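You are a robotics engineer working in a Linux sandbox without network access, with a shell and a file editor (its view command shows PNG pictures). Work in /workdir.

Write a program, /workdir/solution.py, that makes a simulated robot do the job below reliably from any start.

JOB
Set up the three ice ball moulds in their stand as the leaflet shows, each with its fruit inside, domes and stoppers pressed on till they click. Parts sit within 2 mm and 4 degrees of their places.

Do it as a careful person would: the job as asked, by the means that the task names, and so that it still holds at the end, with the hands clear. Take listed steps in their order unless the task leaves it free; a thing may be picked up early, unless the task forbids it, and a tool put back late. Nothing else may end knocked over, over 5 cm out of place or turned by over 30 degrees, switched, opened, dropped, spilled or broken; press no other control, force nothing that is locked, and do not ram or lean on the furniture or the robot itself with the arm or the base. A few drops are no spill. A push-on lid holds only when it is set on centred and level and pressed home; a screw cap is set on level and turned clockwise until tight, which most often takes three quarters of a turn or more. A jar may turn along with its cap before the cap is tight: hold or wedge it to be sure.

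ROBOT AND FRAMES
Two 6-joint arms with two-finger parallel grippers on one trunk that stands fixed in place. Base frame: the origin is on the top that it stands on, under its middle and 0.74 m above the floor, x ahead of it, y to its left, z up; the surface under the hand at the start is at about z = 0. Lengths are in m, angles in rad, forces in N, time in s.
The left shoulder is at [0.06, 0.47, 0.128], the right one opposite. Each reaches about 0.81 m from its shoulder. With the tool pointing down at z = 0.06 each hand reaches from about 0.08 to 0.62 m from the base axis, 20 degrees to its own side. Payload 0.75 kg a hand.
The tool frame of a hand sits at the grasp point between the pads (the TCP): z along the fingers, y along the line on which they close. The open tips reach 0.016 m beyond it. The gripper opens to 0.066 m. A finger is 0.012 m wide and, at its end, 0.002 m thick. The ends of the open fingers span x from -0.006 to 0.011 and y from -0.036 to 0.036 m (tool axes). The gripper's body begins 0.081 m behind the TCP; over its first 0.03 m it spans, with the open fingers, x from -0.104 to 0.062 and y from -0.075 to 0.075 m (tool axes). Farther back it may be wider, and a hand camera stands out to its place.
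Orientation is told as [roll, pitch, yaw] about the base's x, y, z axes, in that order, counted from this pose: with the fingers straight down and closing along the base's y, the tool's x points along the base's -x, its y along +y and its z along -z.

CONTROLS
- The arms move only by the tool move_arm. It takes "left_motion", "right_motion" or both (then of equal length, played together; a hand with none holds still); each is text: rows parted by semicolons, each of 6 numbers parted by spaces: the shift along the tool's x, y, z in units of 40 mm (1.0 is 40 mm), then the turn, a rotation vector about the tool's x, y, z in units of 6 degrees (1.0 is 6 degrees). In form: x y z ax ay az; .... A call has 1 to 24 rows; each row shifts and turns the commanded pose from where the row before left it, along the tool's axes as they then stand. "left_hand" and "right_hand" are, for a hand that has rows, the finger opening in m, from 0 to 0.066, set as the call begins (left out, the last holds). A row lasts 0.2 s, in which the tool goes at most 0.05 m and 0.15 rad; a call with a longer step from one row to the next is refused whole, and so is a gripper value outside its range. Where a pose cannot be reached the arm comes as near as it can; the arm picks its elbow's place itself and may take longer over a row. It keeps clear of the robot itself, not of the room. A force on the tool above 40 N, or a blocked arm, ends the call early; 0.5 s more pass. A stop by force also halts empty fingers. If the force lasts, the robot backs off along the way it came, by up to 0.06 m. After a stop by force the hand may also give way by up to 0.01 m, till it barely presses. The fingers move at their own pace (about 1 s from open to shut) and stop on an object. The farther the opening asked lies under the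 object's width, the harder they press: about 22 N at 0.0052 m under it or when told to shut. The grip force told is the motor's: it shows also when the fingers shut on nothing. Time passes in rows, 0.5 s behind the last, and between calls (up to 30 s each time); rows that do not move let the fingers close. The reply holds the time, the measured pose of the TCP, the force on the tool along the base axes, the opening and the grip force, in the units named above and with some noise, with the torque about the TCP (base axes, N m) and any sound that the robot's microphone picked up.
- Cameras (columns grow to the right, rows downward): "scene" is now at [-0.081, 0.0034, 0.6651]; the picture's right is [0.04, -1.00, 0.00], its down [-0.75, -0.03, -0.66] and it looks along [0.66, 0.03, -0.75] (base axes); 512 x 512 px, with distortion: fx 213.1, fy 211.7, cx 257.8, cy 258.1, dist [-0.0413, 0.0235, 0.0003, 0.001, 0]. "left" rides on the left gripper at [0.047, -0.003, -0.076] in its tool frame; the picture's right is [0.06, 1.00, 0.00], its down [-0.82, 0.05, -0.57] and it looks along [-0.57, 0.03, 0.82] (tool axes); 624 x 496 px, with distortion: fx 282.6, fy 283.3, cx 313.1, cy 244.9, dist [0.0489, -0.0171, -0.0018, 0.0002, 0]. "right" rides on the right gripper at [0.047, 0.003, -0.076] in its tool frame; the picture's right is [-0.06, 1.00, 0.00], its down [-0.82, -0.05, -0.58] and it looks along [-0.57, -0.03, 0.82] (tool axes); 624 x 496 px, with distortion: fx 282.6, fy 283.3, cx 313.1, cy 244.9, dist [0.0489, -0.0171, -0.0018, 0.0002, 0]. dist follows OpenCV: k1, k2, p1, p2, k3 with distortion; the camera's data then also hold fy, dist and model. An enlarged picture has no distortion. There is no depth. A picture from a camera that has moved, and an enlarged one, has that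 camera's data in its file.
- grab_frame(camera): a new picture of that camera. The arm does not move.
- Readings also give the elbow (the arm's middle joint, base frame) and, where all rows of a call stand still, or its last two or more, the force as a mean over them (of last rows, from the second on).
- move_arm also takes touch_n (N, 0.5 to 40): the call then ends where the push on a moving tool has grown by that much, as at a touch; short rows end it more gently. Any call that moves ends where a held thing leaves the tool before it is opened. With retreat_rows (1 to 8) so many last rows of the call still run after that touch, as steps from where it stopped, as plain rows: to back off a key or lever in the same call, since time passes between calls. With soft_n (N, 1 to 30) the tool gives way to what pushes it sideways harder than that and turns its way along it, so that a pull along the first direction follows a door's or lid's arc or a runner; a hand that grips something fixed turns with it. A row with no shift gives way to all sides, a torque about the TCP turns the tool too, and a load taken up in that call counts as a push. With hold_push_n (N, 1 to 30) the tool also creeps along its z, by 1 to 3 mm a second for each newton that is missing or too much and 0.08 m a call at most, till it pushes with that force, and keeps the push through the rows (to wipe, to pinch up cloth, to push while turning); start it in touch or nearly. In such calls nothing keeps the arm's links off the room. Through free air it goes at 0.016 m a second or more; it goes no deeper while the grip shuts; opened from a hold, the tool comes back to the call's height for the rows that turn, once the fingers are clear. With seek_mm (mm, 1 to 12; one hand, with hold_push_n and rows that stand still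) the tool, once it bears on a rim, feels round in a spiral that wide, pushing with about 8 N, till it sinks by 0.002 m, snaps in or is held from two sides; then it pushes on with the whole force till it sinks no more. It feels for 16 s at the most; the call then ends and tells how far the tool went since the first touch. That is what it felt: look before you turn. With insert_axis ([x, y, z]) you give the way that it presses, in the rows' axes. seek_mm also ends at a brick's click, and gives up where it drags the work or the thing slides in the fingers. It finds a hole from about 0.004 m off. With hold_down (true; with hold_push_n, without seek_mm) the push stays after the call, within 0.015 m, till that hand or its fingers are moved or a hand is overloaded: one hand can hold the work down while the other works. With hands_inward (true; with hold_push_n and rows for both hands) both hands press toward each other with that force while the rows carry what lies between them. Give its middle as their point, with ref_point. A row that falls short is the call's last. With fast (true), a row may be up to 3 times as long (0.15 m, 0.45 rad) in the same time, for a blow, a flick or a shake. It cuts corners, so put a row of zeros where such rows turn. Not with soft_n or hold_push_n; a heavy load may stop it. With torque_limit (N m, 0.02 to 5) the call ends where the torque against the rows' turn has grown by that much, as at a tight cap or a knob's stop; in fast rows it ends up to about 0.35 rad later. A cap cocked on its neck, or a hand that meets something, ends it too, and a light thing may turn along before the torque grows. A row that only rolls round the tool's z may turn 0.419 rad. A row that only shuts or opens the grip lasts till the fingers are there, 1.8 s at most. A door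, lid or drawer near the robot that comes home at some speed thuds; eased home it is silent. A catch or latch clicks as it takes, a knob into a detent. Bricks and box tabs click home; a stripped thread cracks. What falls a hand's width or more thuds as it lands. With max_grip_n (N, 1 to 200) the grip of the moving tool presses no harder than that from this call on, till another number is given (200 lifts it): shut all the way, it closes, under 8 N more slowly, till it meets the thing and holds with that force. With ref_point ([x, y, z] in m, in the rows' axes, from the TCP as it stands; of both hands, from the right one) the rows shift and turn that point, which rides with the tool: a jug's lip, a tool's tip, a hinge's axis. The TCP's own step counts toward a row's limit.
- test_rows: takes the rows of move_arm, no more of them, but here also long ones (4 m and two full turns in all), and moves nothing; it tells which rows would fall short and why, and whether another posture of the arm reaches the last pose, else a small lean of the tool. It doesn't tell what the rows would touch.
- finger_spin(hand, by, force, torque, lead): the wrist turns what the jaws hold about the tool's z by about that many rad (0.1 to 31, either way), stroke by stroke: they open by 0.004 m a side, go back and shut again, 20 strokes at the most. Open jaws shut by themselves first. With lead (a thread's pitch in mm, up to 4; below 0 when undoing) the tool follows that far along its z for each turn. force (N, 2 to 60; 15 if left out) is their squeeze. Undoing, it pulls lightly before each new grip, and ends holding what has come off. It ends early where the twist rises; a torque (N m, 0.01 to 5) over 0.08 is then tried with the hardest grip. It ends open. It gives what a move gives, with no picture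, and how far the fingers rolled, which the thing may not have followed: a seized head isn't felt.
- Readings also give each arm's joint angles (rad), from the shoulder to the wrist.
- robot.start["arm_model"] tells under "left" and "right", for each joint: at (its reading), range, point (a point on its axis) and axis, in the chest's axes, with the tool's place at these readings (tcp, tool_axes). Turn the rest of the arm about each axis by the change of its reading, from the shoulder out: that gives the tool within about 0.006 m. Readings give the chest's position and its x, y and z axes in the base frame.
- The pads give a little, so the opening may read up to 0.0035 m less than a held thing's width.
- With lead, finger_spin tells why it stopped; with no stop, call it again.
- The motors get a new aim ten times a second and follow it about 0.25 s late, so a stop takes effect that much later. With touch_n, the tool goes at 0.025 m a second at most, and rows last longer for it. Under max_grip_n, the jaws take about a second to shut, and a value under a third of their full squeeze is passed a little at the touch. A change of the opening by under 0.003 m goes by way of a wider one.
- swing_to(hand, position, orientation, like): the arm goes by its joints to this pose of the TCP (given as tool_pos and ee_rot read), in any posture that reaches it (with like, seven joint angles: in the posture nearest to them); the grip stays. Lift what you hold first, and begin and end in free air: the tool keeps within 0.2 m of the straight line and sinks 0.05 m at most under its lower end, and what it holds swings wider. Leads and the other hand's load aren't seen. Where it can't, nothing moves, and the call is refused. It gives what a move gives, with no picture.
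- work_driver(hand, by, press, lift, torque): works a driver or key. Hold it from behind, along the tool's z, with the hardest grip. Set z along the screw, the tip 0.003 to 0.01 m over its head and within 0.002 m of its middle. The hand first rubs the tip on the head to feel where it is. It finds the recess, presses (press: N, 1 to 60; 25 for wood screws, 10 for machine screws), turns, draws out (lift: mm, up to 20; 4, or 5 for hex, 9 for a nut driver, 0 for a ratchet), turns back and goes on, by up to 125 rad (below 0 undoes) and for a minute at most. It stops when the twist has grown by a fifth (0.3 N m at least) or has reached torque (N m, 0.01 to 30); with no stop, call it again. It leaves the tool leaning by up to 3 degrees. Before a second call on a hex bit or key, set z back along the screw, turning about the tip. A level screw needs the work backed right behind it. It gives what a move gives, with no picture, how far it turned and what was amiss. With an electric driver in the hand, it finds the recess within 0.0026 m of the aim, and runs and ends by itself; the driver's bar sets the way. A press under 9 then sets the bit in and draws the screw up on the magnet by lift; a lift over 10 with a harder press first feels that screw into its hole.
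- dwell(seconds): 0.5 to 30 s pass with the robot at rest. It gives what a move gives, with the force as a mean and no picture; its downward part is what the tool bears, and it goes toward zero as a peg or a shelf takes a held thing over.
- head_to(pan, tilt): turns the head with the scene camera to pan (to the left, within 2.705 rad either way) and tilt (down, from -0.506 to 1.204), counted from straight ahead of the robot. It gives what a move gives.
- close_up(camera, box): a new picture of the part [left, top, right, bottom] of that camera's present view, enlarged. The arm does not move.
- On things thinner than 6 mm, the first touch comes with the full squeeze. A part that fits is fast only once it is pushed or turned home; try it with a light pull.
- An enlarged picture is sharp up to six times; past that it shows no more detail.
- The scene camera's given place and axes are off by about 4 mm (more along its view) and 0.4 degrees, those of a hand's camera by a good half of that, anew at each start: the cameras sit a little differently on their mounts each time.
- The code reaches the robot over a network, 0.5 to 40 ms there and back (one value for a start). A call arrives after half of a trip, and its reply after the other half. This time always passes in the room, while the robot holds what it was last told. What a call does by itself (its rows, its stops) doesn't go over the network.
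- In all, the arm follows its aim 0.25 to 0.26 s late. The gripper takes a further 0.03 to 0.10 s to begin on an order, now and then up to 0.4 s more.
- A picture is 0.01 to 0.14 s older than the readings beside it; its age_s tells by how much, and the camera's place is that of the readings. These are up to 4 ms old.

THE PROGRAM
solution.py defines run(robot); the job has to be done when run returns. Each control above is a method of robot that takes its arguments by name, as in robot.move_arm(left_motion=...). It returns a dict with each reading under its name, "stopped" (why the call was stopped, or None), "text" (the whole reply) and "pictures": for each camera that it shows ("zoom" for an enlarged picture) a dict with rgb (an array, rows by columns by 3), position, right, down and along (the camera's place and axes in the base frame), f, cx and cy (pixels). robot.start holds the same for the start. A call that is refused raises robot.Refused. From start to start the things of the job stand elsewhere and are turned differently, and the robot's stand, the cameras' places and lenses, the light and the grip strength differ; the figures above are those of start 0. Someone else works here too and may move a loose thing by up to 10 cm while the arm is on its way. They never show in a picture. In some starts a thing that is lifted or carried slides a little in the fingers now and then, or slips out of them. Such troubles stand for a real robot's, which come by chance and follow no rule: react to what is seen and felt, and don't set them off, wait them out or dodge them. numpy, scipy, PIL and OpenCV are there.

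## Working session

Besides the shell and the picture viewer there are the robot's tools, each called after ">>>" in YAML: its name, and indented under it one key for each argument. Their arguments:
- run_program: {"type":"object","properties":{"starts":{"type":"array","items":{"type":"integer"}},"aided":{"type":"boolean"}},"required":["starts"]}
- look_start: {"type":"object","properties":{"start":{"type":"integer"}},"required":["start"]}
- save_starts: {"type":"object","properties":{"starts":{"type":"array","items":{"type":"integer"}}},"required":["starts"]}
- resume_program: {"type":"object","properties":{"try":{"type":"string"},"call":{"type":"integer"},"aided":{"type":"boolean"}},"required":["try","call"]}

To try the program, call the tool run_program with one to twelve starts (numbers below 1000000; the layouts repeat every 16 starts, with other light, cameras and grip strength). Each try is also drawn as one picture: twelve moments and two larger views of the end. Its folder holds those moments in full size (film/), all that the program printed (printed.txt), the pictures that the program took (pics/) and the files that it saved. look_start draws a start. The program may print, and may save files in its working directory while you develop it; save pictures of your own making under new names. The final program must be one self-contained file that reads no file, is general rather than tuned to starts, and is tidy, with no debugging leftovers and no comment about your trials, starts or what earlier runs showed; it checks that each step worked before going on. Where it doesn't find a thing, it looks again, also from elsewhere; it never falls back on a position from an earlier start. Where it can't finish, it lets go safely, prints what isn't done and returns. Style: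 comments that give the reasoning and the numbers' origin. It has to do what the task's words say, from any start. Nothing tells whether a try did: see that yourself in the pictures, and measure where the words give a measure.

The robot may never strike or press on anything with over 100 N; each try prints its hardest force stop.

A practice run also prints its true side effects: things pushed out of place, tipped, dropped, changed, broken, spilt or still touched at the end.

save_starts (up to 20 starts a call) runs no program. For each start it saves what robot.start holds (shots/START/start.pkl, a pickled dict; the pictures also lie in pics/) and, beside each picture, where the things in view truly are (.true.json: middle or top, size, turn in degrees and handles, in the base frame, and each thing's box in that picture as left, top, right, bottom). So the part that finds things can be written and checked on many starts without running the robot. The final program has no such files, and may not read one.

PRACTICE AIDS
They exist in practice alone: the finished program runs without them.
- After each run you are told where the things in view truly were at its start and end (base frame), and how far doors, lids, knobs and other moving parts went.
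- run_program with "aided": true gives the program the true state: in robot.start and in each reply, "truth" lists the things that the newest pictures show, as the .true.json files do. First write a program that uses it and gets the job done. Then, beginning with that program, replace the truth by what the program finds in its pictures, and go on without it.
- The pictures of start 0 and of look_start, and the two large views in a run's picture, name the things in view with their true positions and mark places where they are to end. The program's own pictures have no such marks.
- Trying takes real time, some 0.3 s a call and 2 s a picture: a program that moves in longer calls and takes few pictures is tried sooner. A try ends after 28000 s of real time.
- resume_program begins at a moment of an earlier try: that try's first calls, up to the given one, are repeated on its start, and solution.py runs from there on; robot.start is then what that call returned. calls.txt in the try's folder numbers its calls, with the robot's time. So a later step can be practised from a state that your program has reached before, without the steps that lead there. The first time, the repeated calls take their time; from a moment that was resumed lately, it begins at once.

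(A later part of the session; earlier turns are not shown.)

```bash
cd /workdir/dev/src; cat c_arm.py e_hand.py
```

```text
# ---------------------------------------------------------------- the arms

ROW_SHIFT, ROW_TURN = 0.04, 6 * DEG       # the units of a row of move_arm
FULL_OPEN = 0.066
WALL_Y = -0.595                           # the room's wall, just beyond the right shoulder
# Joint friction and sag, from commands against readings: how far a command has to lead a joint
# whose angle rises, or one whose angle falls (rad).
LEAD_RISING = np.array([1, -3, -3, 3, 3, 3]) * 1e-3
LEAD_FALLING = np.array([-6, -34, -15, -2, -3, -7]) * 1e-3
PLAY = np.array([12, 10, 12, 16, 16, 12]) * 1e-3     # a step back by this much crosses a gear's play


class Arm:
    """One arm with its gripper.

    Joints are waist, shoulder, elbow, forearm roll, wrist pitch and wrist roll. Poses given to
    the moves are true poses. `offsets` (true joint angles minus read ones) and `shift`, both learnt
    from pictures of the stand, turn them into readings, and `lead` turns those into commands.
    """

    def __init__(self, robot, side):
        self.robot, self.side = robot, side
        model = robot.start["arm_model"][side]
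        chest = np.array(robot.start["chest position"])
        points = np.array(model["point"]) + chest
        sense = np.sign(model["axis"][0][2])
        self.senses = np.array([sense, 1, 1, sense, 1, sense])
        self.limits = np.sort(np.delete(model["range"], 2, axis=0) * self.senses[:, None], axis=1)
        self.shoulder, elbow, wrist = points[1], points[3], points[5]
        self.upper_arm = np.linalg.norm(elbow - self.shoulder)
        self.forearm = np.linalg.norm(wrist - elbow)
        self.hand = np.linalg.norm(model["tcp"] + chest - wrist)
        # The upper arm is cranked: the elbow lies this angle ahead of the shoulder's reading.
        reach = (elbow - self.shoulder) @ heading(sense * model["at"][0])
        self.crank = np.arctan2(reach, elbow[2] - self.shoulder[2]) - model["at"][1]
        self.offsets, self.shift, self.lead = np.zeros(6), np.zeros(3), np.zeros(6)
        self.ways = None                  # the joints' directions in the last settling
        self.clicks, self.refused = 0, []
        self.note(robot.start)
        # Rows count from the commanded pose, which is known exactly only from a swing to a stop.
        self.command, self.exact = self.reading, False

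    def note(self, reply):
        self.joints = np.delete(reply[self.side + "_joint angles"], 2) * self.senses
        self.opening = reply[self.side + "_gripper_width"]
        self.force = np.array(reply[self.side + "_ft_force"])
        rotation = Rotation.from_euler("xyz", reply[self.side + "_ee_rot"]).as_matrix()
        self.reading = pose_of(reply[self.side + "_tool_pos"], rotation @ TOOL_DOWN)
        self.clicks += any(sound in str(reply.get("heard")) for sound in ("snap", "click"))

    # -- kinematics

    def forward(self, joints):
        across = np.array([0.0, 1.0, 0.0])
        waist = turn(UP * joints[0])
        elbow = self.shoulder + waist @ turn(across * (joints[1] + self.crank))[:, 2] * self.upper_arm
        forearm = waist @ turn(across * (joints[1] + joints[2]))
        tool = forearm @ turn(UP * joints[3]) @ turn(across * joints[4]) @ turn(UP * joints[5])
        return pose_of(elbow + forearm[:, 2] * self.forearm + tool[:, 2] * self.hand, tool)

    def solve(self, pose):
        """Joint angles for a pose, elbow up; a pose out of reach gives the stretched arm."""
        wrist = pose[:3, 3] - pose[:3, 2] * self.hand - self.shoulder
        cosine = np.clip((wrist @ wrist - self.upper_arm ** 2 - self.forearm ** 2)
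                         / (2 * self.upper_arm * self.forearm), -1, 1)
        bend = np.arccos(cosine)
        waist = np.arctan2(wrist[1], wrist[0])
        lean = (np.arctan2(np.hypot(wrist[0], wrist[1]), wrist[2])
                - np.arctan2(self.forearm * np.sin(bend), self.upper_arm + self.forearm * cosine))
        rest = (turn(UP * waist) @ turn([0, lean + bend, 0])).T @ pose[:3, :3]
        return np.array([waist, lean - self.crank, bend + self.crank, np.arctan2(rest[1, 2], rest[0, 2]),
                         np.arccos(np.clip(rest[2, 2], -1, 1)), np.arctan2(rest[2, 1], -rest[2, 0])])

    def strain(self, joints):
        """0 for an easy posture, growing toward awkward ones, infinite for those not to be taken."""
        # The back of the upper arm swings out behind the shoulder when the hand comes near.
        back = 0.3 * np.sin(joints[1]) - 0.02 * np.cos(joints[1])
        back_y = self.shoulder[1] + back * np.sin(joints[0]) - 0.03 * abs(np.cos(joints[0]))
        bend = joints[2] - self.crank
        margins = np.r_[joints - self.limits[:, 0], self.limits[:, 1] - joints]
        # Seen from above, the forearm has to stay clear of the scene camera's mast at the origin.
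        reach = self.upper_arm * np.sin(joints[1] + self.crank) + self.forearm * np.sin(joints[1] + joints[2])
        out = heading(joints[0])
        by_mast = np.linalg.norm((self.shoulder + out * np.clip(-self.shoulder @ out, 0, reach))[:2])
        if (back_y < WALL_Y or by_mast < 0.085 or margins.min() < 0.13 or bend < 0.4 or joints[4] < 0.3
                or abs(joints[3]) > 1.5):
            return np.inf
        # A nearly straight elbow or wrist follows its command badly.
        return (4 * max(0, 0.9 - bend) ** 2 + 4 * max(0, 0.7 - joints[4]) ** 2
                + 10 * max(0, 0.3 - margins.min()) + 0.3 * joints[3] ** 2 + 0.02 * joints[5] ** 2)

    def pose_at(self, joints):
        return shifted(self.forward(joints + self.offsets), self.shift)

    def joints_for(self, pose):
        return self.solve(shifted(pose, -self.shift)) - self.offsets

    def at_height(self, joints, height):
        """The joints with the tool shifted to that height; at a joint's limit, it leans or falls short."""
        pose = self.pose_at(joints)
        lifted = joints + wrapped(self.joints_for(shifted(pose, UP * (height - pose[2, 3]))) - joints)
        least = np.maximum(self.limits[:, 0] + 0.08, [-np.inf, -np.inf, self.crank + 0.3, -np.inf, 0.2, -np.inf])
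        return np.clip(lifted, least, self.limits[:, 1] - 0.08)

    @property
    def pose(self):
        """Where the tool is believed to be."""
        return self.pose_at(self.joints)

    # -- moves

    def rows(self, poses):
        steps = [inverse(a) @ b for a, b in zip([self.command] + poses, poses)]
        rows = [np.r_[step[:3, 3] / ROW_SHIFT, turn_vector(step[:3, :3]) / ROW_TURN] for step in steps]
        return {self.side + "_motion": ";".join(" ".join(f"{value:.5f}" for value in row) for row in rows)}

    def play(self, poses, opening=None, **options):
        """Send the commanded poses as one row each; returns why the arm stopped, or None."""
        if opening is not None:
            options[self.side + "_hand"] = float(np.clip(opening, 0, FULL_OPEN))
        for first in range(0, len(poses), 24):
            batch = poses[first:first + 24]
            reply = self.robot.move_arm(**self.rows(batch), **options)
            self.note(reply)
            self.command = batch[-1]
            if reply["stopped"] or "out of reach" in reply["text"] or "hold_push_n" in options:
                self.command, self.exact, self.lead, self.ways = self.reading, False, np.zeros(6), None
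                return reply["stopped"] or "it is not where it was sent"
        return None

    def allows(self, poses):
        """Whether the controller, which also keeps the robot off itself, would go through these poses."""
        stations = [self.joints_for(pose) for pose in poses]
        lead_in = [self.at_height(joints, 0.22) for joints in np.linspace(self.joints, stations[0], 4)[1:]]
        reply = self.robot.test_rows(**self.rows([self.forward(joints) for joints in lead_in + stations]))
        if reply.get(self.side + " hand would fall short"):
            self.refused.append(poses[-1])
            return False
        return True

    def was_refused(self, pose):
        near = [other for other in self.refused if np.linalg.norm((pose - other)[:3, 3]) < 0.012]
        return any(gap_between(pose, other)[1] < 18 * DEG for other in near)

    def poses_along(self, commands, stride):
        """Commanded poses that pass the given joint angles, within the limits of a row."""
        poses, joints = [], self.solve(self.command)
        for command in commands:
            fine = [self.forward(q) for q in np.linspace(joints, command, 5)]
            need = max(max(shift / stride, angle / 0.135) for shift, angle in map(gap_between, fine, fine[1:]))
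            count = int(np.ceil(4 * need - 1e-3))
            poses += [self.forward(q) for q in np.linspace(joints, command, count + 1)[1:]]
            joints = command
        return poses or [self.command]

    def swing(self, pose):
        """An absolute move in free air; after it the commanded pose is known again."""
        self.lead, self.ways = (LEAD_RISING + LEAD_FALLING) / 2, None
        joints = self.joints_for(pose) + self.lead
        command = self.forward(joints)
        angles = Rotation.from_matrix(command[:3, :3] @ TOOL_DOWN).as_euler("xyz")
        reply = self.robot.swing_to(hand=self.side, position=command[:3, 3].tolist(), orientation=angles.tolist(),
                                    like=np.insert(joints * self.senses, 2, 0).tolist())
        self.note(reply)
        self.command, self.exact = (self.reading, False) if reply["stopped"] else (command, True)

    def follow(self, poses, stride=0.045, **options):
        """Pass the poses by the joints, leading each joint by its friction."""
        commands, joints, self.ways = [], self.joints, None
        for goal in map(self.joints_for, poses):
            step = goal - joints
            lead = np.where(np.abs(step) < 3e-3, self.lead, np.where(step > 0, LEAD_RISING, LEAD_FALLING))
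            if np.abs(lead - self.lead).max() > 8e-3:
                commands.append(joints + lead)
            commands.append(goal + lead)
            joints, self.lead = goal, lead
        stopped = self.play(self.poses_along(commands, stride), **options)
        if stopped:
            raise Trouble(f"the {self.side} arm was stopped on its way: {stopped}")

    def settle(self, pose, way_in, **options):
        """Come to the pose with each joint last moving as it will on the way further in.

        Friction and gear play then stand the same after every such approach and all through the
        next move, so what a picture shows here can be corrected to about a millimetre.
        """
        goal = self.joints_for(pose)
        if self.ways is None:
            self.ways = np.where(self.joints_for(shifted(pose, 0.02 * way_in)) - goal > -2e-3, 1, -1)
            self.lead = np.where(self.ways > 0, LEAD_RISING, LEAD_FALLING)
        back = self.joints_for(shifted(pose, -0.008 * way_in)) - self.ways * PLAY
        commands = [back + self.lead - self.ways * (LEAD_RISING - LEAD_FALLING), back + self.lead]
        approach = [self.forward(goal + self.lead + share * (back - goal)) for share in (0.6, 0.3, 0.1, 0, 0, 0)]
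        stopped = self.play(self.poses_along(commands, 0.02) + approach, **options)
        if stopped:
            raise Trouble(f"the {self.side} arm was stopped near its goal: {stopped}")
        self.lead = self.solve(self.command) - self.joints

    def slide(self, pose, stride=0.005, **options):
        """A short straight move that keeps the present lead; returns why it stopped, or None."""
        goal = self.forward(self.joints_for(pose) + self.lead)
        shift, angle = gap_between(self.command, goal)
        count = max(1, int(np.ceil(max(shift / stride, angle / 0.06))))
        return self.play([blend(self.command, goal, (k + 1) / count) for k in range(count)], **options)

    def seek(self, way_in, force):
        """Feel round in a spiral until the held thing sinks in, and then push it home."""
        self.play([self.command] * 2, hold_push_n=force, seek_mm=4, insert_axis=(self.pose[:3, :3].T @ way_in).tolist())

    def grip(self, opening, **options):
        self.play([self.command], opening, **options)


# ---------------------------------------------------------------- the hands

WHOLE_VIEW, NEAR_VIEW = [0, 0, 624, 496], [112, 0, 512, 318]      # the latter: what lies before the fingers
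# Spread of the joints' reading errors (rad) and of the arm's place as the scene camera has it (m).
ERROR_SPREAD = np.array([13, 5, 8, 40, 23, 38, 7, 5, 4]) * 1e-3


def hand_outline(opening):
    """Points on the outside of the hand, in the tool frame, from the robot's data sheet."""
    fingers = [(x, opening / 2 + thick, 0.016 - back)
               for back in np.array([0, 5, 11, 19, 30, 44, 60, 78]) * MM
               for x in np.linspace(-3 * MM - 0.33 * back, 9 * MM + 0.19 * back, 3)
               for thick in (0, 2.5 * MM + 0.45 * back)]
    body = [(x, y, -0.081) for x in np.linspace(-0.104, 0.062, 8) for y in np.linspace(-0.075, 0.075, 7)]
    camera = [(0.064, y, -0.064) for y in (-0.021, 0, 0.021)]
    wrist = [(x, y, z) for x in (-0.07, 0, 0.07) for y in (-0.07, 0, 0.07) for z in (-0.13, -0.19)]
    return np.vstack([fingers, np.array(fingers) * [1, -1, 1], body, camera, wrist])


class Hand(Arm):
    """An arm with its camera, and the part that it holds."""

    def __init__(self, robot, side):
        super().__init__(robot, side)
        self.told_mount = inverse(self.reading) @ camera_pose(robot.start["pictures"][side])
        self.mount = self.told_mount      # the camera in the tool frame
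        self.calibrated = False
        self.held, self.grasp = None, None        # the part, and its pose in the tool frame
        # Parked here, the arm hides none of the work from the scene camera.
        self.rest = pose_of([0.33, 0.9 * self.shoulder[1], 0.25], TOOL_DOWN)

    def outline(self, opening):
        points = hand_outline(opening)
        return np.vstack([points] + [hull[::3] for hull in self.held.shape.placed(self.grasp)]) if self.held else points

    def play(self, poses, opening=None, **options):
        stopped = super().play(poses, opening, **options)
        if self.held and (self.opening < self.held.grip.width - 6 * MM or "left the tool" in (stopped or "")):
            part, self.held = self.held, None
            part.lost_at = self.pose[:3, 3]
            super().play([self.command], open_width(part))
            raise Trouble(f"the {part.name} slipped out of the fingers")
        return stopped

    def look(self, box=WHOLE_VIEW):
        picture = self.robot.close_up(camera=self.side, box=box)["pictures"]["zoom"]
        # The arm may have crept since its last reply; the picture's place tells by how much.
        reading = camera_pose(picture) @ inverse(self.told_mount)
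        self.joints, self.reading = self.joints + self.solve(reading) - self.solve(self.reading), reading
        view = View(picture, self.pose @ self.mount)
        view.hidden |= view.cover([apply(self.pose, hull) for hull in finger_hulls(self.opening)], 4)
        return view

    def align_camera(self):
        """Correct the camera's mounting error, by the fingers that it sees."""
        view = View(self.robot.close_up(camera=self.side, box=WHOLE_VIEW)["pictures"]["zoom"], self.told_mount)
        edges = finger_edges(self.opening)
        pose, _ = refine(view, np.eye(4), lambda eye: [edges], view.eye, [0.003] * 6, narrowing(25))
        dbg('fingers', self.side, support(view, pose, edges).mean(), pose[:3, 3] / MM, turn_vector(pose[:3, :3]) / DEG)  #DBG
        if support(view, pose, edges).mean() < 0.6:
            raise Trouble(f"the {self.side} camera does not make out its fingers")
        self.mount = inverse(pose) @ self.told_mount

    def learn(self, sights):
        """Fit the arm's errors to sights, each its joint readings and the tool's true pose."""
        def misses(errors):
            self.offsets, self.shift = np.split(errors * ERROR_SPREAD, [6])
            poses = [(self.pose_at(joints), true) for joints, true in sights]
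            return np.concatenate([errors] + [np.r_[(a - b)[:3, 3] / MM, turn_vector(a[:3, :3] @ b[:3, :3].T) / (0.4 * DEG)]
                                              for a, b in poses])

        return np.abs(misses(least_squares(misses, np.zeros(9), loss="soft_l1").x)[9:]).max(initial=0)

    def held_edges(self, eye, blends):
        outline, *inner = self.held.edges(eye)
        if self.held.kind != "stopper":
            return [outline] + inner
        # In the hand's shade its top may be darker than its wall, and its dome has its colour.
        plain = [Edges(edges.points, edges.tangents, bold=True) for edges in (outline, inner[0])]
        return plain if blends else [outline, plain[1]]

    def see_held(self, view, blends=False, jolted=False):
        """Measure how the part sits in the fingers, and hide it in the view; returns whether it is made out.

        Where it `blends` with what lies behind it, it is only checked that it sits as before.
        """
        part, local = self.held, view.in_frame(self.pose)
        pivot, down = part.grip.height * UP, self.pose[:3, :3].T @ -UP

        def edges_of(eye):
            return self.held_edges(eye, blends)

        def fitted(start, spread, reach):
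            grasp, _ = refine(local, start, edges_of, pivot, spread * np.repeat([MM, DEG], 3), narrowing(reach))
            borne = np.concatenate([support(local, grasp, edges) for edges in edges_of(apply(inverse(grasp), local.eye))])
            return borne.sum() / (len(borne) + 5), grasp

        def fitting(fit):
            """A stopper's few edges fit in many poses; its outline has to cover its colour too."""
            if part.kind != "stopper":
                return fit[0]
            near = local.cover(Ball(48).placed(pose_of(apply(self.grasp, pivot) - 24 * MM * UP)))
            seen = view.patches(part.colour, 8) & near & ~view.hidden
            return fit[0] + 2 * overlap(local.cover(part.shape.placed(fit[1])) & ~view.hidden, seen)

        # Flat pads centre it between them and square it to them; it is free to slide and to rock.
        # A stopper's picture tells its tilt only to some degrees; how it lay on the table tells more.
        free, unrocked = np.array([4, 0.6, 4, 1.5, 8, 1.5]), np.array([2, 0.4, 2, 0.3, 0.3, 0.3])
        fits = [fitted(self.grasp, unrocked, 6) if part.kind == "stopper" else fitted(self.grasp, free, 3)]
        enough = 0.5 if part.kind == "stopper" and not jolted else 0.8
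        starts = [(0, 0, 12), (4, 0, 12), (-4, 0, 12), (8, 0, 12), (13, 0, 12), (0, 0, 28)]
        rocks = {"fruit": (), "stopper": (12, 24, 40, 56, 72)}.get(part.kind, (12, 24))
        if fits[0][0] < enough and not blends:
            for slid, rocked, reach in starts + [(0, sign * rock, 12) for rock in rocks for sign in (1, -1)]:
                start = self.grasp @ pose_of(pivot, turn(self.grasp[1, :3] * rocked * DEG)) @ pose_of(-pivot)
                fits.append(fitted(shifted(start, slid * MM * down), free, reach))
                if fits[-1][0] > 0.8:
                    break
        quality, grasp = max(fits, key=fitting)
        dbg('  held', fits[0][0], quality, (apply(grasp, pivot) - apply(self.grasp, pivot)) / MM, turn_vector(grasp[:3, :3] @ self.grasp[:3, :3].T) / DEG)  #DBG
        if quality > 0.3 and not blends:
            # The smaller it looks, the worse that tells its distance; weigh it against how parts slide.
            moved, sight = (apply(grasp, pivot) - start for start in (apply(self.grasp, pivot), local.eye))
            likely = (1.2 * MM) ** 2 * np.eye(3) + (4 * MM) ** 2 * np.outer(down, down)
            error = (0.2 * MM) ** 2 * np.eye(3) + (25e-6 / part.shape.radius) ** 2 * np.outer(unit(sight), unit(sight))
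            grasp = shifted(grasp, -error @ np.linalg.solve(likely + error, moved))
            dbg('   taken', (apply(grasp, pivot) - apply(self.grasp, pivot)) / MM)  #DBG
            self.grasp = grasp
        show(local, [(self.grasp, edges_of(apply(inverse(self.grasp), local.eye)))])  #DBG
        view.hidden |= local.cover(part.shape.placed(self.grasp), 4)
        return quality > (0.42 if blends else 0.3)
```

```bash
cd /workdir/dev/src; cat d_bench.py
```

```text
# ---------------------------------------------------------------- what lies on the bench

# A part's place when it is home, above its socket's floor: the bowl's bottom is 4 mm thick, the
# dome's 7 mm skirt enters the 36 mm cup, and the stopper's 8.8 mm plug enters the 41 mm dome.
SEAT_HEIGHTS = {"cup": 0, "fruit": 4 * MM, "dome": 29 * MM, "stopper": 61.2 * MM}
TABLE_X, TABLE_Y = (0.0, 0.66), (-0.57, 0.60)        # the part of the table where things are looked for


def off_mast(points):
    """How far each point is from the scene camera's mast, which stands at the origin."""
    return np.hypot(points[..., 0], points[..., 1]) - 0.045


class Relief:
    """A height map of the things on the table, for keeping the hands off them."""

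    CELL = 2.5 * MM
    CORNER, SHAPE = np.array([-0.15, -0.7]), (360, 560)
    LEVELS = np.array([11.5, 21, 25, 30, 36, 42, 48, 56, 68, 82, 96, 130, 180, 230, 290]) * MM

    def __init__(self, heights=None):
        self.heights = np.zeros(self.SHAPE, np.float32) if heights is None else heights.copy()
        self.layers = None

    @classmethod
    def cells(cls, points):
        """Column and row in the map."""
        return ((np.asarray(points)[..., :2] - cls.CORNER) / cls.CELL)[..., ::-1]

    @classmethod
    def grid(cls, height):
        rows, columns = np.indices(cls.SHAPE)
        return np.dstack([cls.CORNER[0] + rows * cls.CELL, cls.CORNER[1] + columns * cls.CELL,
                          np.full(cls.SHAPE, height)])

    def add(self, hulls):
        for points in hulls:
            body = np.zeros_like(self.heights)
            cv2.fillConvexPoly(body, cv2.convexHull(np.round(self.cells(points)).astype(np.int32)), points[:, 2].max())
            np.maximum(self.heights, body, out=self.heights)
        self.layers = None

    def height_at(self, point):
        column, row = np.clip(np.round(self.cells(point)).astype(int), 0, np.array(self.SHAPE[::-1]) - 1)
        return self.heights[row, column]

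    def gaps(self, points):
        """For each level that things reach, how far the points are from such things, seen from above."""
        if self.layers is None:
            self.layers = []
            for below, level in zip(np.r_[1 * MM, self.LEVELS], self.LEVELS):
                mask = (self.heights > below).astype(np.uint8)
                if (self.heights[mask > 0] <= level).any():
                    gap = cv2.distanceTransform(1 - mask, cv2.DIST_L2, 5) - cv2.distanceTransform(mask, cv2.DIST_L2, 5)
                    self.layers.append((level, gap * self.CELL))
        cells = self.cells(points)
        return [(level, sample(gap, cells)) for level, gap in self.layers]

    def clearance(self, points):
        """How far each point is from the nearest thing, the table apart; negative inside one."""
        return np.min([np.maximum(gap, points[..., 2] - level) for level, gap in self.gaps(points)], axis=0)

    def highest_near(self, points, reach):
        return np.max([level * (gap < reach) for level, gap in self.gaps(points)], axis=0)


def from_above(view, image, height):
    """An image of the view, laid out like the relief's map as if all were at that height."""
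    pixels = view.project(Relief.grid(height)).astype(np.float32)
    return cv2.remap(image, pixels[..., 0], pixels[..., 1], cv2.INTER_NEAREST)


def on_table(places):
    x, y = places[..., 0], places[..., 1]
    return (x > TABLE_X[0]) & (x < TABLE_X[1]) & (y > TABLE_Y[0]) & (y < TABLE_Y[1])


def outlines(mask, least_area):
    contours = cv2.findContours(mask.astype(np.uint8), cv2.RETR_EXTERNAL, cv2.CHAIN_APPROX_SIMPLE)[0]
    return [contour for contour in contours if cv2.contourArea(contour) > least_area]


def leaflet_mask(view, stand_middle):
    """The leaflet is the white thing behind the stand; its drawings would pass for parts."""
    darkest, brightest = view.rgb.min(axis=2), view.rgb.max(axis=2)
    rows, columns = np.indices(darkest.shape)
    places = view.on_level(np.dstack([columns, rows]), 0) - stand_middle
    # Glare pales the wood, so white is judged against the table's own tint.
    tint = 1 - darkest / (brightest + 1)
    white = (tint < 0.25 * np.median(tint)) & (darkest > 0.7 * np.median(brightest))
    white &= (np.abs(places[..., 1]) < 0.45) & (places[..., 0] > 0.09)
    white = cv2.morphologyEx(white.astype(np.uint8), cv2.MORPH_CLOSE, np.ones((5, 5)))
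    mask = view.blank()
    for contour in outlines(cv2.morphologyEx(white, cv2.MORPH_OPEN, np.ones((7, 7))), 500):
        if contour[..., 1].min() < 10:    # it is tall, and runs out of the picture
            cv2.fillConvexPoly(mask, cv2.convexHull(contour), 1)
    return mask


def board_heights(views):
    """The boards are dark brown rectangles; the tan rings on them stand up to 21 mm high."""
    dark, tan = np.zeros(Relief.SHAPE, np.uint8), np.zeros(Relief.SHAPE, np.uint8)
    within = on_table(Relief.grid(0))
    for view in views:
        red, green, blue = np.moveaxis(from_above(view, view.rgb, BOARD_TOP), 2, 0)
        wooden = within & (red > 1.15 * green) & (green > 1.05 * blue) | within & (green > 1.25 * blue)
        wooden &= from_above(view, 1 - view.hidden, BOARD_TOP) > 0
        table = np.percentile(green[wooden], 60)
        dark |= wooden & (green < 0.64 * table)
        tan |= wooden & (green > 0.72 * table)
    heights = np.zeros(Relief.SHAPE, np.float32)
    solid = cv2.morphologyEx(cv2.morphologyEx(dark, cv2.MORPH_CLOSE, np.ones((3, 3))), cv2.MORPH_OPEN, np.ones((9, 9)))
    for contour in outlines(solid, 0.012 / Relief.CELL ** 2):
        cv2.fillConvexPoly(heights, np.round(cv2.boxPoints(cv2.minAreaRect(contour))).astype(np.int32), BOARD_TOP)
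    inner = cv2.erode(heights, np.ones((11, 11))) > 0
    heights[cv2.morphologyEx(tan & inner, cv2.MORPH_CLOSE, np.ones((5, 5))) > 0] = 0.0205
    return heights


class Bench:
    """What is known of the stand, the parts and the rest of the table."""

    def __init__(self, robot):
        self.robot = robot
        picture = robot.start["pictures"]["scene"]
        self.lens = Lens(picture, camera_pose(picture))
        self.parts = [Part(kind, colour) for kind in SEAT_HEIGHTS for colour in COLOURS]
        self.placed = []                  # the parts that are in the stand
        self.stand = None
        self.leaflet, self.boards = Relief(), Relief()
        # The controller keeps the hands out of about such a cylinder round each arm's base.
        chest = robot.start["chest position"]
        self.bases = [0.1 * circle(24) + np.add(model["point"][0], chest) * [1, 1, 0] + 0.08 * UP
                      for model in map(robot.start["arm_model"].get, ("left", "right"))]

    @property
    def loose(self):
        return [part for part in self.parts if part not in self.placed]

    def is_due(self, part):
        """Whether all that goes under the part is in place."""
        return part is next((other for other in self.loose if other.colour == part.colour), None)

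    def seat(self, part):
        """The part's home, in the stand's frame."""
        return pose_of(SOCKETS[part.colour] + UP * SEAT_HEIGHTS[part.kind])

    def mounted(self):
        return [Body(part.shape, part.colour, self.seat(part)) for part in self.placed if part.kind != "fruit"]

    def stand_hulls(self):
        plate = np.vstack([rectangle(UP * height, PLATE_HALF) for height in (0, PLATE_TOP)])
        return [apply(self.stand, plate)] + [hull for body in RINGS + self.mounted()
                                             for hull in body.solid.placed(self.stand @ body.pose)]

    def relief(self, without=None):
        relief = Relief(np.maximum(self.leaflet.heights, self.boards.heights))
        relief.add(self.stand_hulls() + self.bases)
        for part in self.loose:
            if part.pose is not None and part is not without:
                relief.add(part.shape.placed(part.pose))
        return relief

    def conceal(self, view, part, known):
        """A copy of the view without what looks like the part: labels, the moulds so far, and known parts."""
        view = copy.copy(view)
        colour = "pink" if part.name == "cherry" else part.colour
        hulls = [apply(self.stand, rectangle(label_middle(colour), LABEL_HALF))]
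        for other in self.placed:
            if other.cue in (colour, part.cue):
                hulls += other.shape.placed(self.stand @ self.seat(other))
        hulls += [hull for other in known for hull in other.shape.placed(other.pose)]
        view.hidden = view.hidden | view.cover(hulls, int(2.5 * MM * view.scale(self.stand[:3, 3])) + 1)
        return view

    def floors_at(self, place):
        """The heights at which a part seen there may rest: table or board, and on the stand more."""
        if not on_table(place) or self.leaflet.height_at(place) > 0:
            return []
        by_stand = (np.abs(apply(inverse(self.stand), place)[:2]) < PLATE_HALF + 0.015).all()
        return [BOARD_TOP / 2] + ([20 * MM, 40 * MM] if by_stand else [])

    def sight(self, view, parts, wanted, depth_spread, focus, known=()):
        """Convincing fits of the parts, at places for which wanted(place) holds."""
        found = [sighting for part in parts for sighting in sightings(
            self.conceal(view, part, known), part, lambda place: self.floors_at(place) if wanted(place) else [],
            depth_spread, focus)]
        # The scene camera is not believed where a closer look has failed twice.
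        return [(score, part, pose) for score, part, pose in found if view.pose is not self.lens.pose
                or sum(np.linalg.norm(apply(pose, part.shape.middle) - place) < 0.02 for place in part.missed_at) < 2]

    def pick_out(self, view, part, depth_spread, focus, within=1.0):
        """Whether the view shows the part that near the focus; notes its pose."""
        rivals = [other for other in self.loose if other.cue == part.cue]
        known = [other for other in rivals if other is not part and other.pose is not None and within < 1]
        found = self.sight(view, rivals, lambda place: np.linalg.norm((place - focus)[:2]) < within, depth_spread, focus, known)
        dbg('  sight', [(round(s, 2), p.name, round(lowest(p.shape, q) / MM), round(angle_between(q[:3, 2], UP) / DEG)) for s, p, q in found])  #DBG
        if part not in self.adopt(found):
            return False
        if part.kind in ("fruit", "stopper") or view.pose is self.lens.pose:
            self.lay_down(part, view.eye, 0.014 if view.pose is self.lens.pose else 0.008)
        return True

    def inspect(self, view, part):
        """Whether the view shows the part in its seat, or askew on it; notes its pose."""
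        # The stand is placed by all but this mould, whose state is in question.
        around = copy.copy(view)
        others = [body for body in self.mounted() if body.colour != part.colour]
        if part.kind in ("dome", "stopper"):
            around.hidden = view.hidden | view.cover(DOME.placed(self.stand @ self.seat(Part("dome", part.colour))), 6)
        stand, _, quality = fit_stand(around, self.stand, others, [0.002] * 3 + [0.01] * 3, 0.005)
        view = view.in_frame(stand if quality > 0.3 else self.stand)
        pose = fit_on_seat(view, part, self.seat(part), self.mounted())
        show(view, [] if pose is None else [(pose, part.edges(apply(inverse(pose), view.eye)))])  #DBG
        part.pose = None if pose is None else self.stand @ pose
        dbg('  seat?', quality, (stand - self.stand)[:3, 3] / MM, pose is not None and np.array(self.off_home(part)) / [MM, MM, DEG])  #DBG
        return pose is not None

    def off_home(self, part):
        """How far the part's middle is from its home, sideways and in height, and its tilt."""
        miss = apply(inverse(self.stand @ self.seat(part)), part.middle) - part.shape.middle
        return np.linalg.norm(miss[:2]), abs(miss[2]), 0 if part.kind == "fruit" else angle_between(part.pose[:3, 2], UP)

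    def is_on_seat(self, part):
        """Whether it lies in or on what takes it, however askew."""
        return part.pose is not None and self.off_home(part)[0] < 0.026

    def is_home(self, part):
        # A seated part is centred by its seat; one that has missed it stands on a rim, high or tilted.
        limits = (12 * MM, 9 * MM, 1) if part.kind == "fruit" else (3.5 * MM, 4 * MM, 6 * DEG)
        return part.pose is not None and np.less(self.off_home(part), limits).all()

    # -- the scene camera

    def scene_view(self, points):
        picture = self.robot.close_up(camera="scene", box=self.lens.box_around(points))["pictures"]["zoom"]
        return View(picture, self.lens.pose)

    def stand_guesses(self, view):
        """Where the stand was, then wherever two label-sized patches lie as two of its labels do."""
        if self.stand is not None:
            yield self.stand
        coloured = np.max([view.cue(colour) for colour in COLOURS], axis=0)
        unlettered = cv2.morphologyEx(coloured, cv2.MORPH_CLOSE, np.ones((9, 9)))
        masks = {colour: view.patches(colour, 0) for colour in COLOURS}
        spots = [(max(COLOURS, key=lambda colour: np.count_nonzero(masks[colour] & blob)),
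                  view.on_level(centroid(blob), PLATE_TOP))
                 for blob in blobs(view, (unlettered > 0.42).astype(np.uint8))
                 if 350e-6 < true_area(view, blob, PLATE_TOP) < 1300e-6]
        for (first, here), (second, there) in itertools.combinations(spots, 2):
            apart = label_middle(first) - label_middle(second)
            if first != second and abs(np.linalg.norm(here - there) - np.linalg.norm(apart)) < 0.01:
                rotation = turn_onto(apart, here - there)
                yield pose_of((here - rotation @ label_middle(first)) * [1, 1, 0], rotation)

    def find_stand(self, views):
        for view in views:
            for guess in self.stand_guesses(view):
                pose, _, quality = fit_stand(view, guess, self.mounted(), [0.01, 0.01, 0.006, 0.01, 0.01, 0.1], 0.008)
                if quality > 0.45:
                    if self.stand is None:
                        # The stand is on the table, which corrects the camera's height.
                        self.lens.pose[2, 3] -= pose[2, 3]
                    self.stand = levelled(pose)
                    return
        raise Trouble("the stand is not to be seen")

    def survey(self):
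        """Look over the table in three strips; both hands have to be out of the way."""
        views = [self.scene_view(rectangle(np.array([0.3, y, 0]), (0.26, 0.21))) for y in (0.04, 0.33, -0.27)]
        self.find_stand(views)
        self.check_mounted()
        shadow = np.zeros(Relief.SHAPE, np.uint8)
        for view in views:
            leaflet = leaflet_mask(view, self.stand[:3, 3])
            shadow |= from_above(view, leaflet, 0)
            view.hidden |= leaflet
        # The leaflet leans back from its foot at 56 degrees; take it for 65, and as 0.28 m high.
        behind = np.cumsum(np.maximum.accumulate(shadow, axis=0), axis=0) * Relief.CELL
        self.leaflet = Relief(np.minimum(behind * np.tan(65 * DEG), 0.28).astype(np.float32))
        missing = [part for part in self.loose if not self.still_there(views, part)]
        for part in missing:
            part.pose = None
        found = []
        for view in views:
            margin = 0.035 * view.scale(self.stand[:3, 3])

            def wanted(place):
                pixel = view.project(place)
                return (pixel > margin).all() and (pixel < view.size - margin).all()

            found += self.sight(view, missing, wanted, 0.004, self.stand[:3, 3])
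        found = self.adopt(found)
        for part in found:
            self.hide(views, part)
        self.boards = Relief(board_heights(views))
        for part in found:
            self.lay_down(part, self.lens.eye, 0.014)

    def check_mounted(self):
        """Count as loose again any mould's uppermost part that no longer shows in its seat."""
        tops = {part.colour: part for part in self.placed}.values()
        tops = [part for part in tops if part.kind != "fruit" and not part.doubted]
        if tops:
            view = self.scene_view(np.vstack(self.stand_hulls())).in_frame(self.stand)
            for part in tops:
                under = [body for body in self.mounted() if body.colour != part.colour or body.solid is not part.shape]
                if fit_on_seat(view, part, self.seat(part), under) is None:
                    self.doubt(part)

    def doubt(self, part):
        """Have a part that counts as in place checked again from close by."""
        dbg(' doubt', part.name)  #DBG
        self.placed.remove(part)
        part.pose, part.doubted = None, True

    def lay_down(self, part, eye, most):
        """Size tells a part's distance poorly: move it along the line of sight until it rests."""
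        points, sight = np.vstack(part.shape.placed(part.pose)), unit(part.middle - eye)
        foot = points[points[:, 2] < points[:, 2].min() + 0.5 * MM].mean(axis=0)
        for floor in (BOARD_TOP, 0):
            shift = sight * (floor - foot[2]) / sight[2]
            on_plate = (np.abs(apply(inverse(self.stand), foot + shift)[:2]) < PLATE_HALF).all()
            if abs(shift[2]) < most and (on_plate or self.boards.height_at(foot + shift) > 0) == (floor > 0):
                part.pose = shifted(part.pose, shift)
                return

    def hide(self, views, part, pose=None):
        for view in views:
            view.hidden |= view.cover(part.shape.placed(part.pose if pose is None else pose), 3)

    def still_there(self, views, part):
        if part.pose is None:
            return False
        view = min(views, key=lambda view: np.abs(view.project(part.middle) - view.size / 2).max())
        pose, _ = refine(view, part.pose, part.edges, part.shape.middle, [0.004, 0.004, 0.002] + [DEG] * 3, (6, 4, 3, 2))
        outline = part.borne_out(view, pose)[0]
        if len(outline) < 12 or outline.mean() < 0.7 or (part.kind == "fruit" and judge_fruit(view, pose, part) < 0.3):
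            return False
        self.hide(views, part, pose)
        return True

    def adopt(self, found):
        """Take the best sighting of each part, and each spot for one part only."""
        taken = []
        for _, part, pose in sorted(found, key=lambda sighting: -sighting[0]):
            middle = apply(pose, part.shape.middle)
            if part not in taken and all(np.linalg.norm((other.middle - middle)[:2]) > 0.016 for other in taken):
                part.pose = pose
                taken.append(part)
        return taken


def levelled(pose):
    """The same place and heading, flat on the table."""
    return pose_of(pose[:3, 3] * [1, 1, 0], turn_onto(pose[:3, 2], UP) @ pose[:3, :3])
```

```bash
cd /workdir/dev/src; cat f_plan.py
```

```text
# ---------------------------------------------------------------- choosing how to hold a part

# height: where on the part's axis the pads meet it; bite: how far from the fingertips that is;
# width: of the part there; lean: how far the tool may lean off the part's axis when it is set in,
# and reach: when it is taken. The heights keep the fingertips 3 mm or more above the socket's
# ring, the dome's shoulder and the dome's neck.
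Grip = collections.namedtuple("Grip", "height bite width lean reach")
GRIPS = {"cup": Grip(27 * MM, 8 * MM, 57 * MM, 30 * DEG, np.pi),
         "dome": Grip(35.5 * MM, 4.5 * MM, 22 * MM, 35 * DEG, 91 * DEG),
         "stopper": Grip(17 * MM, 4 * MM, 17.6 * MM, 50 * DEG, np.pi)}
BY_FLANGE = Grip(11.5 * MM, 6 * MM, 57 * MM, -np.pi, np.pi)         # only to right a dome that lies on its neck
ENTRY = {"cup": 14 * MM, "fruit": 32 * MM, "dome": 7 * MM, "stopper": 8.8 * MM}      # how far each goes into its seat
# A part let go at up to RIGHTING from upright falls onto its foot, one let go at TIPPED onto its
# side; both are 10 degrees or more short of where its weight would tip it the other way.
RIGHTING = {"cup": 45 * DEG, "fruit": 0, "dome": 50 * DEG, "stopper": 0}
TIPPED = 120 * DEG
ON_SIDE = {"cup": 90 * DEG, "fruit": 0, "dome": 125 * DEG, "stopper": 90 * DEG}
SPINS = np.array([pose_of(rotation=turn(UP * angle)) for angle in np.arange(0, 360, 15) * DEG])
MOST_TILT = 56 * DEG                      # of the tool; beyond it the gripper's body comes down on the table
LEANS = np.arange(-180, 180, 10) * DEG
HOVER = 60 * MM                           # from this far back the hand's camera sees a part whole
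RELAY_COST = 5                            # of setting a part down on the way, against strain and crowding
MOST_COST = 25                            # a plan that costs more would touch something


def grip_for(part, pose):
    if part.kind == "fruit":
        return Grip(part.shape.radius, 5 * MM, part.shape.height, 20 * DEG, np.pi)
    return BY_FLANGE if part.kind == "dome" and pose[2, 2] < -0.2 else GRIPS[part.kind]


def open_width(part):
    return min(FULL_OPEN, part.grip.width + 14 * MM)


def holding(part, lean):
    """The tool's pose in the part's frame: closing across its axis, and leaning about that line."""
    rotation = turn([0, lean, 0]) @ TOOL_DOWN
    return pose_of(UP * part.grip.height - rotation @ (TIPS - UP * part.grip.bite), rotation)


def backed(pose, distance):
    return shifted(pose, -distance * pose[:3, 2])


def squared(part):
    """The part's pose, turned about its own axis so that its y is level."""
    axis = UP if part.kind == "fruit" else part.pose[:3, 2]
    if part.kind == "stopper":            # it rests only upright, on its head or flat on its side
        resting = UP * np.sign(axis[2]) if abs(axis[2]) > 0.7 else unit(axis * [1, 1, 0])
        axis = resting if angle_between(axis, resting) < 12 * DEG else axis
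    level = unit(np.cross(UP, axis)) if abs(axis[2]) < np.cos(DEG) else unit(np.cross(axis, [1, 0, 0]))
    rotation = np.column_stack([np.cross(level, axis), level, axis])
    return pose_of(part.middle - rotation @ part.shape.middle, rotation)


def spun(hand, frame, hold, relief, opening):
    """The tool poses, as (cost, pose), that hold a part at `frame`; it is round, so there are many."""
    points = hand_outline(opening)
    room = 1 * MM + 0.07 * (0.016 - points[:, 2])        # pose errors grow with the distance from the tips
    options = []
    poses = frame @ SPINS @ hold
    for pose in poses[poses[:, 2, 2] < -np.cos(MOST_TILT)]:
        cost = hand.strain(hand.joints_for(pose)) + 0.5 * hand.strain(hand.joints_for(backed(pose, HOVER)))
        if cost < np.inf and not hand.was_refused(pose):
            placed = apply(pose, points)
            gaps = np.min([relief.clearance(placed), off_mast(placed), placed[:, 2]], axis=0) - room
            crowding = 0.08 * np.square(ramp(gaps, 10 * MM, 0)).sum() + 2 * max(0, -gaps.min() / MM)
            options.append((cost + crowding + (angle_between(pose[:3, 2], -UP) / (35 * DEG)) ** 2, pose))
    return options


def cheapest(options):
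    return min((option[0] for option in options), default=np.inf)


def seat_options(bench, relief, hand, part, hold):
    """The ways for this hand to set the part in, held thus."""
    lean = angle_between(hold[:3, 2], -UP)
    if lean > part.grip.lean + 6 * DEG:
        return []
    frame = bench.stand @ bench.seat(part)
    # With a fruit the fingers go into the cup, so the hand is checked as it passes the rim.
    above = UP * ENTRY["fruit"] * (part.kind == "fruit")
    return [(cost + 0.5 * (lean / part.grip.lean) ** 2, shifted(pose, -above), hand)
            for cost, pose in spun(hand, shifted(frame, above), hold, relief, open_width(part))]


def onward_costs(bench, relief, hand, part):
    """For each lean of a grasp, the cost of getting the part home: at once, or setting it down on the way."""
    costs = {lean: cheapest(seat_options(bench, relief, hand, part, holding(part, lean))) for lean in LEANS}
    if part.kind == "fruit":              # it has no axis, so how it is taken does not bind how it is set in
        costs = dict.fromkeys(LEANS, min(costs.values()))
    for lean in LEANS:
        # With a small lean it can be stood upright, with a larger one laid on its side; from
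        # straight above its foot it can only be moved to where there is more room.
        tilts = [max(0, abs(lean) - RIGHTING[part.kind]), max(0, abs(lean) - TIPPED), 0]
        costs[lean] = min([costs[lean]] + [(k + 1) * RELAY_COST + (tilt / (35 * DEG)) ** 2
                                           for k, tilt in enumerate(tilts) if tilt < (51, 45, 1)[k] * DEG])
    return {lean: cost for lean, cost in costs.items() if abs(lean) <= part.grip.reach}


def grasp_options(hand, part, frame, relief, onward, budget=MOST_COST):
    """The ways for this hand to take the part at `frame`, with the cost of getting it home from there."""
    return [(cost + onward[lean], pose, hand) for lean in onward if onward[lean] < budget
            for cost, pose in spun(hand, frame, holding(part, lean), relief, open_width(part))]


def pick_options(bench, hand, part):
    relief, part.grip = bench.relief(without=part), grip_for(part, part.pose)
    return grasp_options(hand, part, squared(part), relief, onward_costs(bench, relief, hand, part))


def holds_of(hand):
    """The tool's pose in the held part's frame; a fruit has no axis, and allows any."""
    part = hand.held
    if part.kind != "fruit":
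        return [inverse(hand.grasp)]
    centre = apply(hand.grasp, part.shape.middle)
    rotations = [holding(part, lean)[:3, :3] for lean in np.arange(-20, 21, 10) * DEG]
    return [pose_of(part.shape.middle - rotation @ centre, rotation) for rotation in rotations]


def free_spots(bench, relief, part):
    """Ten places on the table, some way apart, with room around them and not far from the stand."""
    spots = np.array([[x, y, 0] for x in np.arange(0.1, 0.48, 0.02) for y in np.arange(-0.24, 0.34, 0.02)])
    room = np.minimum(np.minimum(relief.clearance(spots), off_mast(spots)) - part.shape.radius, 0.045)
    merit = room / 0.01 - np.linalg.norm(spots - bench.stand[:3, 3], axis=1) / 0.15
    chosen = []
    for spot in spots[np.argsort(-merit)][np.sort(-merit) < 0]:
        if len(chosen) < 10 and all(np.linalg.norm(spot - other) > 0.055 for other in chosen):
            chosen.append(spot)
    return chosen


def resting(part, spot, tilt, azimuth):
    """The part's pose with its middle over the spot, tilted thus and touching the table."""
    rotation = turn(UP * azimuth) @ turn([0, tilt, 0])
    pose = pose_of(spot - rotation @ part.shape.middle, rotation)
    return shifted(pose, -UP * lowest(part.shape, pose))


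def relay_options(bench, relief, hand, hands):
    """The ways to set the held part down on a free spot, with the cost of getting it home from there."""
    part, holds, onward = hand.held, holds_of(hand), {}
    righting, on_side = RIGHTING[part.kind], ON_SIDE[part.kind]
    # The tilt at which it is let go, that at which it then rests, and a cost for the fall or the delay.
    stances = {(0, 0, 0)}
    if angle_between(holds[0][:3, 2], -UP) > 35 * DEG:
        stances |= {(tilt, 0, tilt) for tilt in (righting / 2, righting)}
        stances |= {(on_side, on_side, 0), (TIPPED, on_side, 0.5), (np.pi, np.pi, RELAY_COST)}
    options = []
    for (tilt, rest, extra), spot in itertools.product(sorted(stances), free_spots(bench, relief, part)):
        for azimuth in np.arange(0, 360, 30) * DEG if 0 < tilt < np.pi else [0]:
            ways = [way for hold in holds
                    for way in spun(hand, resting(part, spot, tilt, azimuth), hold, relief, open_width(part))]
            budget = min(cheapest(options) + 2, MOST_COST) - cheapest(ways) - extra
            if budget > 0:
                after, frame = copy.copy(part), resting(part, spot, rest, azimuth)
                after.grip = grip_for(part, frame)
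                if after.grip not in onward:
                    onward[after.grip] = {other: onward_costs(bench, relief, other, after) for other in hands}
                then = min(cheapest(grasp_options(other, after, frame, relief, costs, budget))
                           for other, costs in onward[after.grip].items())
                # A spot that has been tried has not served.
                then += sum(np.linalg.norm((spot - tried[:3, 3])[:2]) < 0.04 for tried in part.grasps)
                options += [(cost + extra + then, pose, hand) for cost, pose in ways]
    return options


def way_over(hand, corners, relief, opening):
    """Poses up, by the joints past the corners, and down to the last; None if there is no such way.

    A load is carried as low as the things allow, so that it has not far to fall.
    """
    ends, points = (hand.pose, corners[-1]), hand.outline(max(opening, hand.opening))
    room, stride = (0.018, 0.02) if hand.held else (0.028, 0.04)
    line = [hand.joints]
    for last in map(hand.joints_for, corners):
        count = max(1.2 * gap_between(hand.pose_at(line[-1]), hand.pose_at(last))[0] / stride, np.abs(last - line[-1]).max() / 0.12)
        line += list(np.linspace(line[-1], last, int(count) + 2)[1:])
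    steps = np.abs(np.subtract.outer(*[np.arange(len(line))] * 2))
    slope = 0.014 if hand.held else 0                    # for each step; an empty hand flies level
    heights = np.maximum(min(end[2, 3] for end in ends) * (not hand.held),
                         np.max([ends[k][2, 3] - 0.014 * steps[k] for k in (0, -1)], axis=0))
    for _ in range(6):
        way = [hand.pose_at(hand.at_height(joints, height)) for joints, height in zip(line, heights)]
        placed = np.stack([apply(pose, points) for pose in way])
        lacking = (np.maximum(relief.highest_near(placed, room), BOARD_TOP) + room - placed[..., 2]).max(axis=1)
        if lacking.max() < 2 * MM:
            break
        # Each station is as high as its neighbours need too.
        heights = np.maximum(heights, np.where(lacking > 0, heights + lacking - slope * np.maximum(steps - 1, 0), 0).max(axis=1))
    # The ends may be close by the mast; the way between is not to come closer.
    by_mast = min(0.015, *(off_mast(apply(end, points)).min() - 0.005 for end in ends))
    if lacking.max() > 2 * MM or heights.max() > 0.36 or off_mast(placed).min() < by_mast:
        return None
    up, down = ([hand.pose_at(hand.at_height(line[k], level)) for level in np.arange(ends[k][2, 3], heights[k] - 0.02, 0.04)[1:]]
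                for k in (0, -1))
    return up + way + down[::-1] + corners[-1:]


def way_to(bench, hand, goal, opening):
    """The way to the goal. A load goes along the stand's side, and not over other parts."""
    relief, here, routes = bench.relief(), hand.pose, [[]]      # each corner with the share of the turn made by then
    start, end = (apply(inverse(bench.stand), pose[:3, 3]) for pose in (here, goal))
    if hand.held:
        lane = PLATE_HALF[0] + hand.held.shape.radius + 0.022
        corner_y = np.clip(start[1], -PLATE_HALF[1] - 0.02, PLATE_HALF[1] + 0.02)
        for x in (-lane, lane):
            routes += [[([x, end[1], start[2]], 1)], [([x, corner_y, start[2]], 0.5), ([x, end[1], start[2]], 1)],
                       [([x, start[1], start[2]], 0.3), ([x, end[1], start[2]], 1)]]
    # Where nothing else serves, the hand goes and turns midway between the mast and the leaflet.
    detours = [[(apply(inverse(bench.stand), [x, *pose[1:3, 3]]), share) for share, pose in enumerate((here, goal))]
               for x in (0.26, 0.31)]
    ways = []
    for route in routes + detours:
        if ways and route is detours[0]:
            break
        turned = [hand.pose_at(hand.joints + share * (hand.joints_for(goal) - hand.joints)) for _, share in route]
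        corners = [pose_of(apply(bench.stand, spot), pose[:3, :3]) for (spot, _), pose in zip(route, turned)]
        if all(hand.strain(hand.joints_for(corner)) < 4 for corner in corners):
            poses = way_over(hand, corners + [goal], relief, opening)
            if poses:
                places = np.array([pose[:3, 3] for pose in poses])
                over_things = relief.highest_near(places, hand.held.shape.radius if hand.held else 0) > 21 * MM
                ways.append(((places[:, 2] / 0.06 + 4 * over_things).sum(), poses))
    if not ways:
        raise Trouble(f"the {hand.side} hand has no clear way")
    dbg('  ways', [round(w[0]) for w in ways], np.array([p[2, 3] for p in min(ways, key=lambda way: way[0])[1]][::2]) / MM if hand.held else '')  #DBG
    return min(ways, key=lambda way: way[0])[1]


def viewpoints(hand, relief, point, distance):
    """Tool poses, as (cost, pose, hand), from which the hand's camera looks down at the point."""
    return [(cost, pose, hand) for lean in np.array([0, -15, 15, 30]) * DEG
            for cost, pose in spun(hand, pose_of(point), backed(pose_of(rotation=turn([0, lean, 0]) @ TOOL_DOWN), distance),
                                   relief, FULL_OPEN)]


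def clear_backdrop(bench, hand):
    """A pose nearby in which the held part has neither its mould nor its label behind it.

    None where that is so already, or where there is no such pose.
    """
    part, relief = hand.held, bench.relief()
    alike = apply(bench.stand, [SOCKETS[part.colour] + 35 * MM * UP, label_middle(part.colour)])
    shifts = [0.02 * UP + distance * out for distance in (0.03, 0.06, 0.09) for out in circle(8)]
    for count, shift in enumerate([np.zeros(3)] + shifts):
        pose = shifted(hand.pose, shift)
        eye, middle = (pose @ hand.mount)[:3, 3], apply(pose @ hand.grasp, part.shape.middle)
        if all(angle_between(middle - eye, spot - eye) > 0.14 + size / np.linalg.norm(spot - eye)
               for spot, size in zip(alike, (0.036, 0.028))):
            points = apply(pose, hand.outline(hand.opening))
            if count == 0:
                return None
            if min(relief.clearance(points).min(), off_mast(points).min()) > 0.012 and hand.strain(hand.joints_for(pose)) < 4:
                return pose
    return None
```

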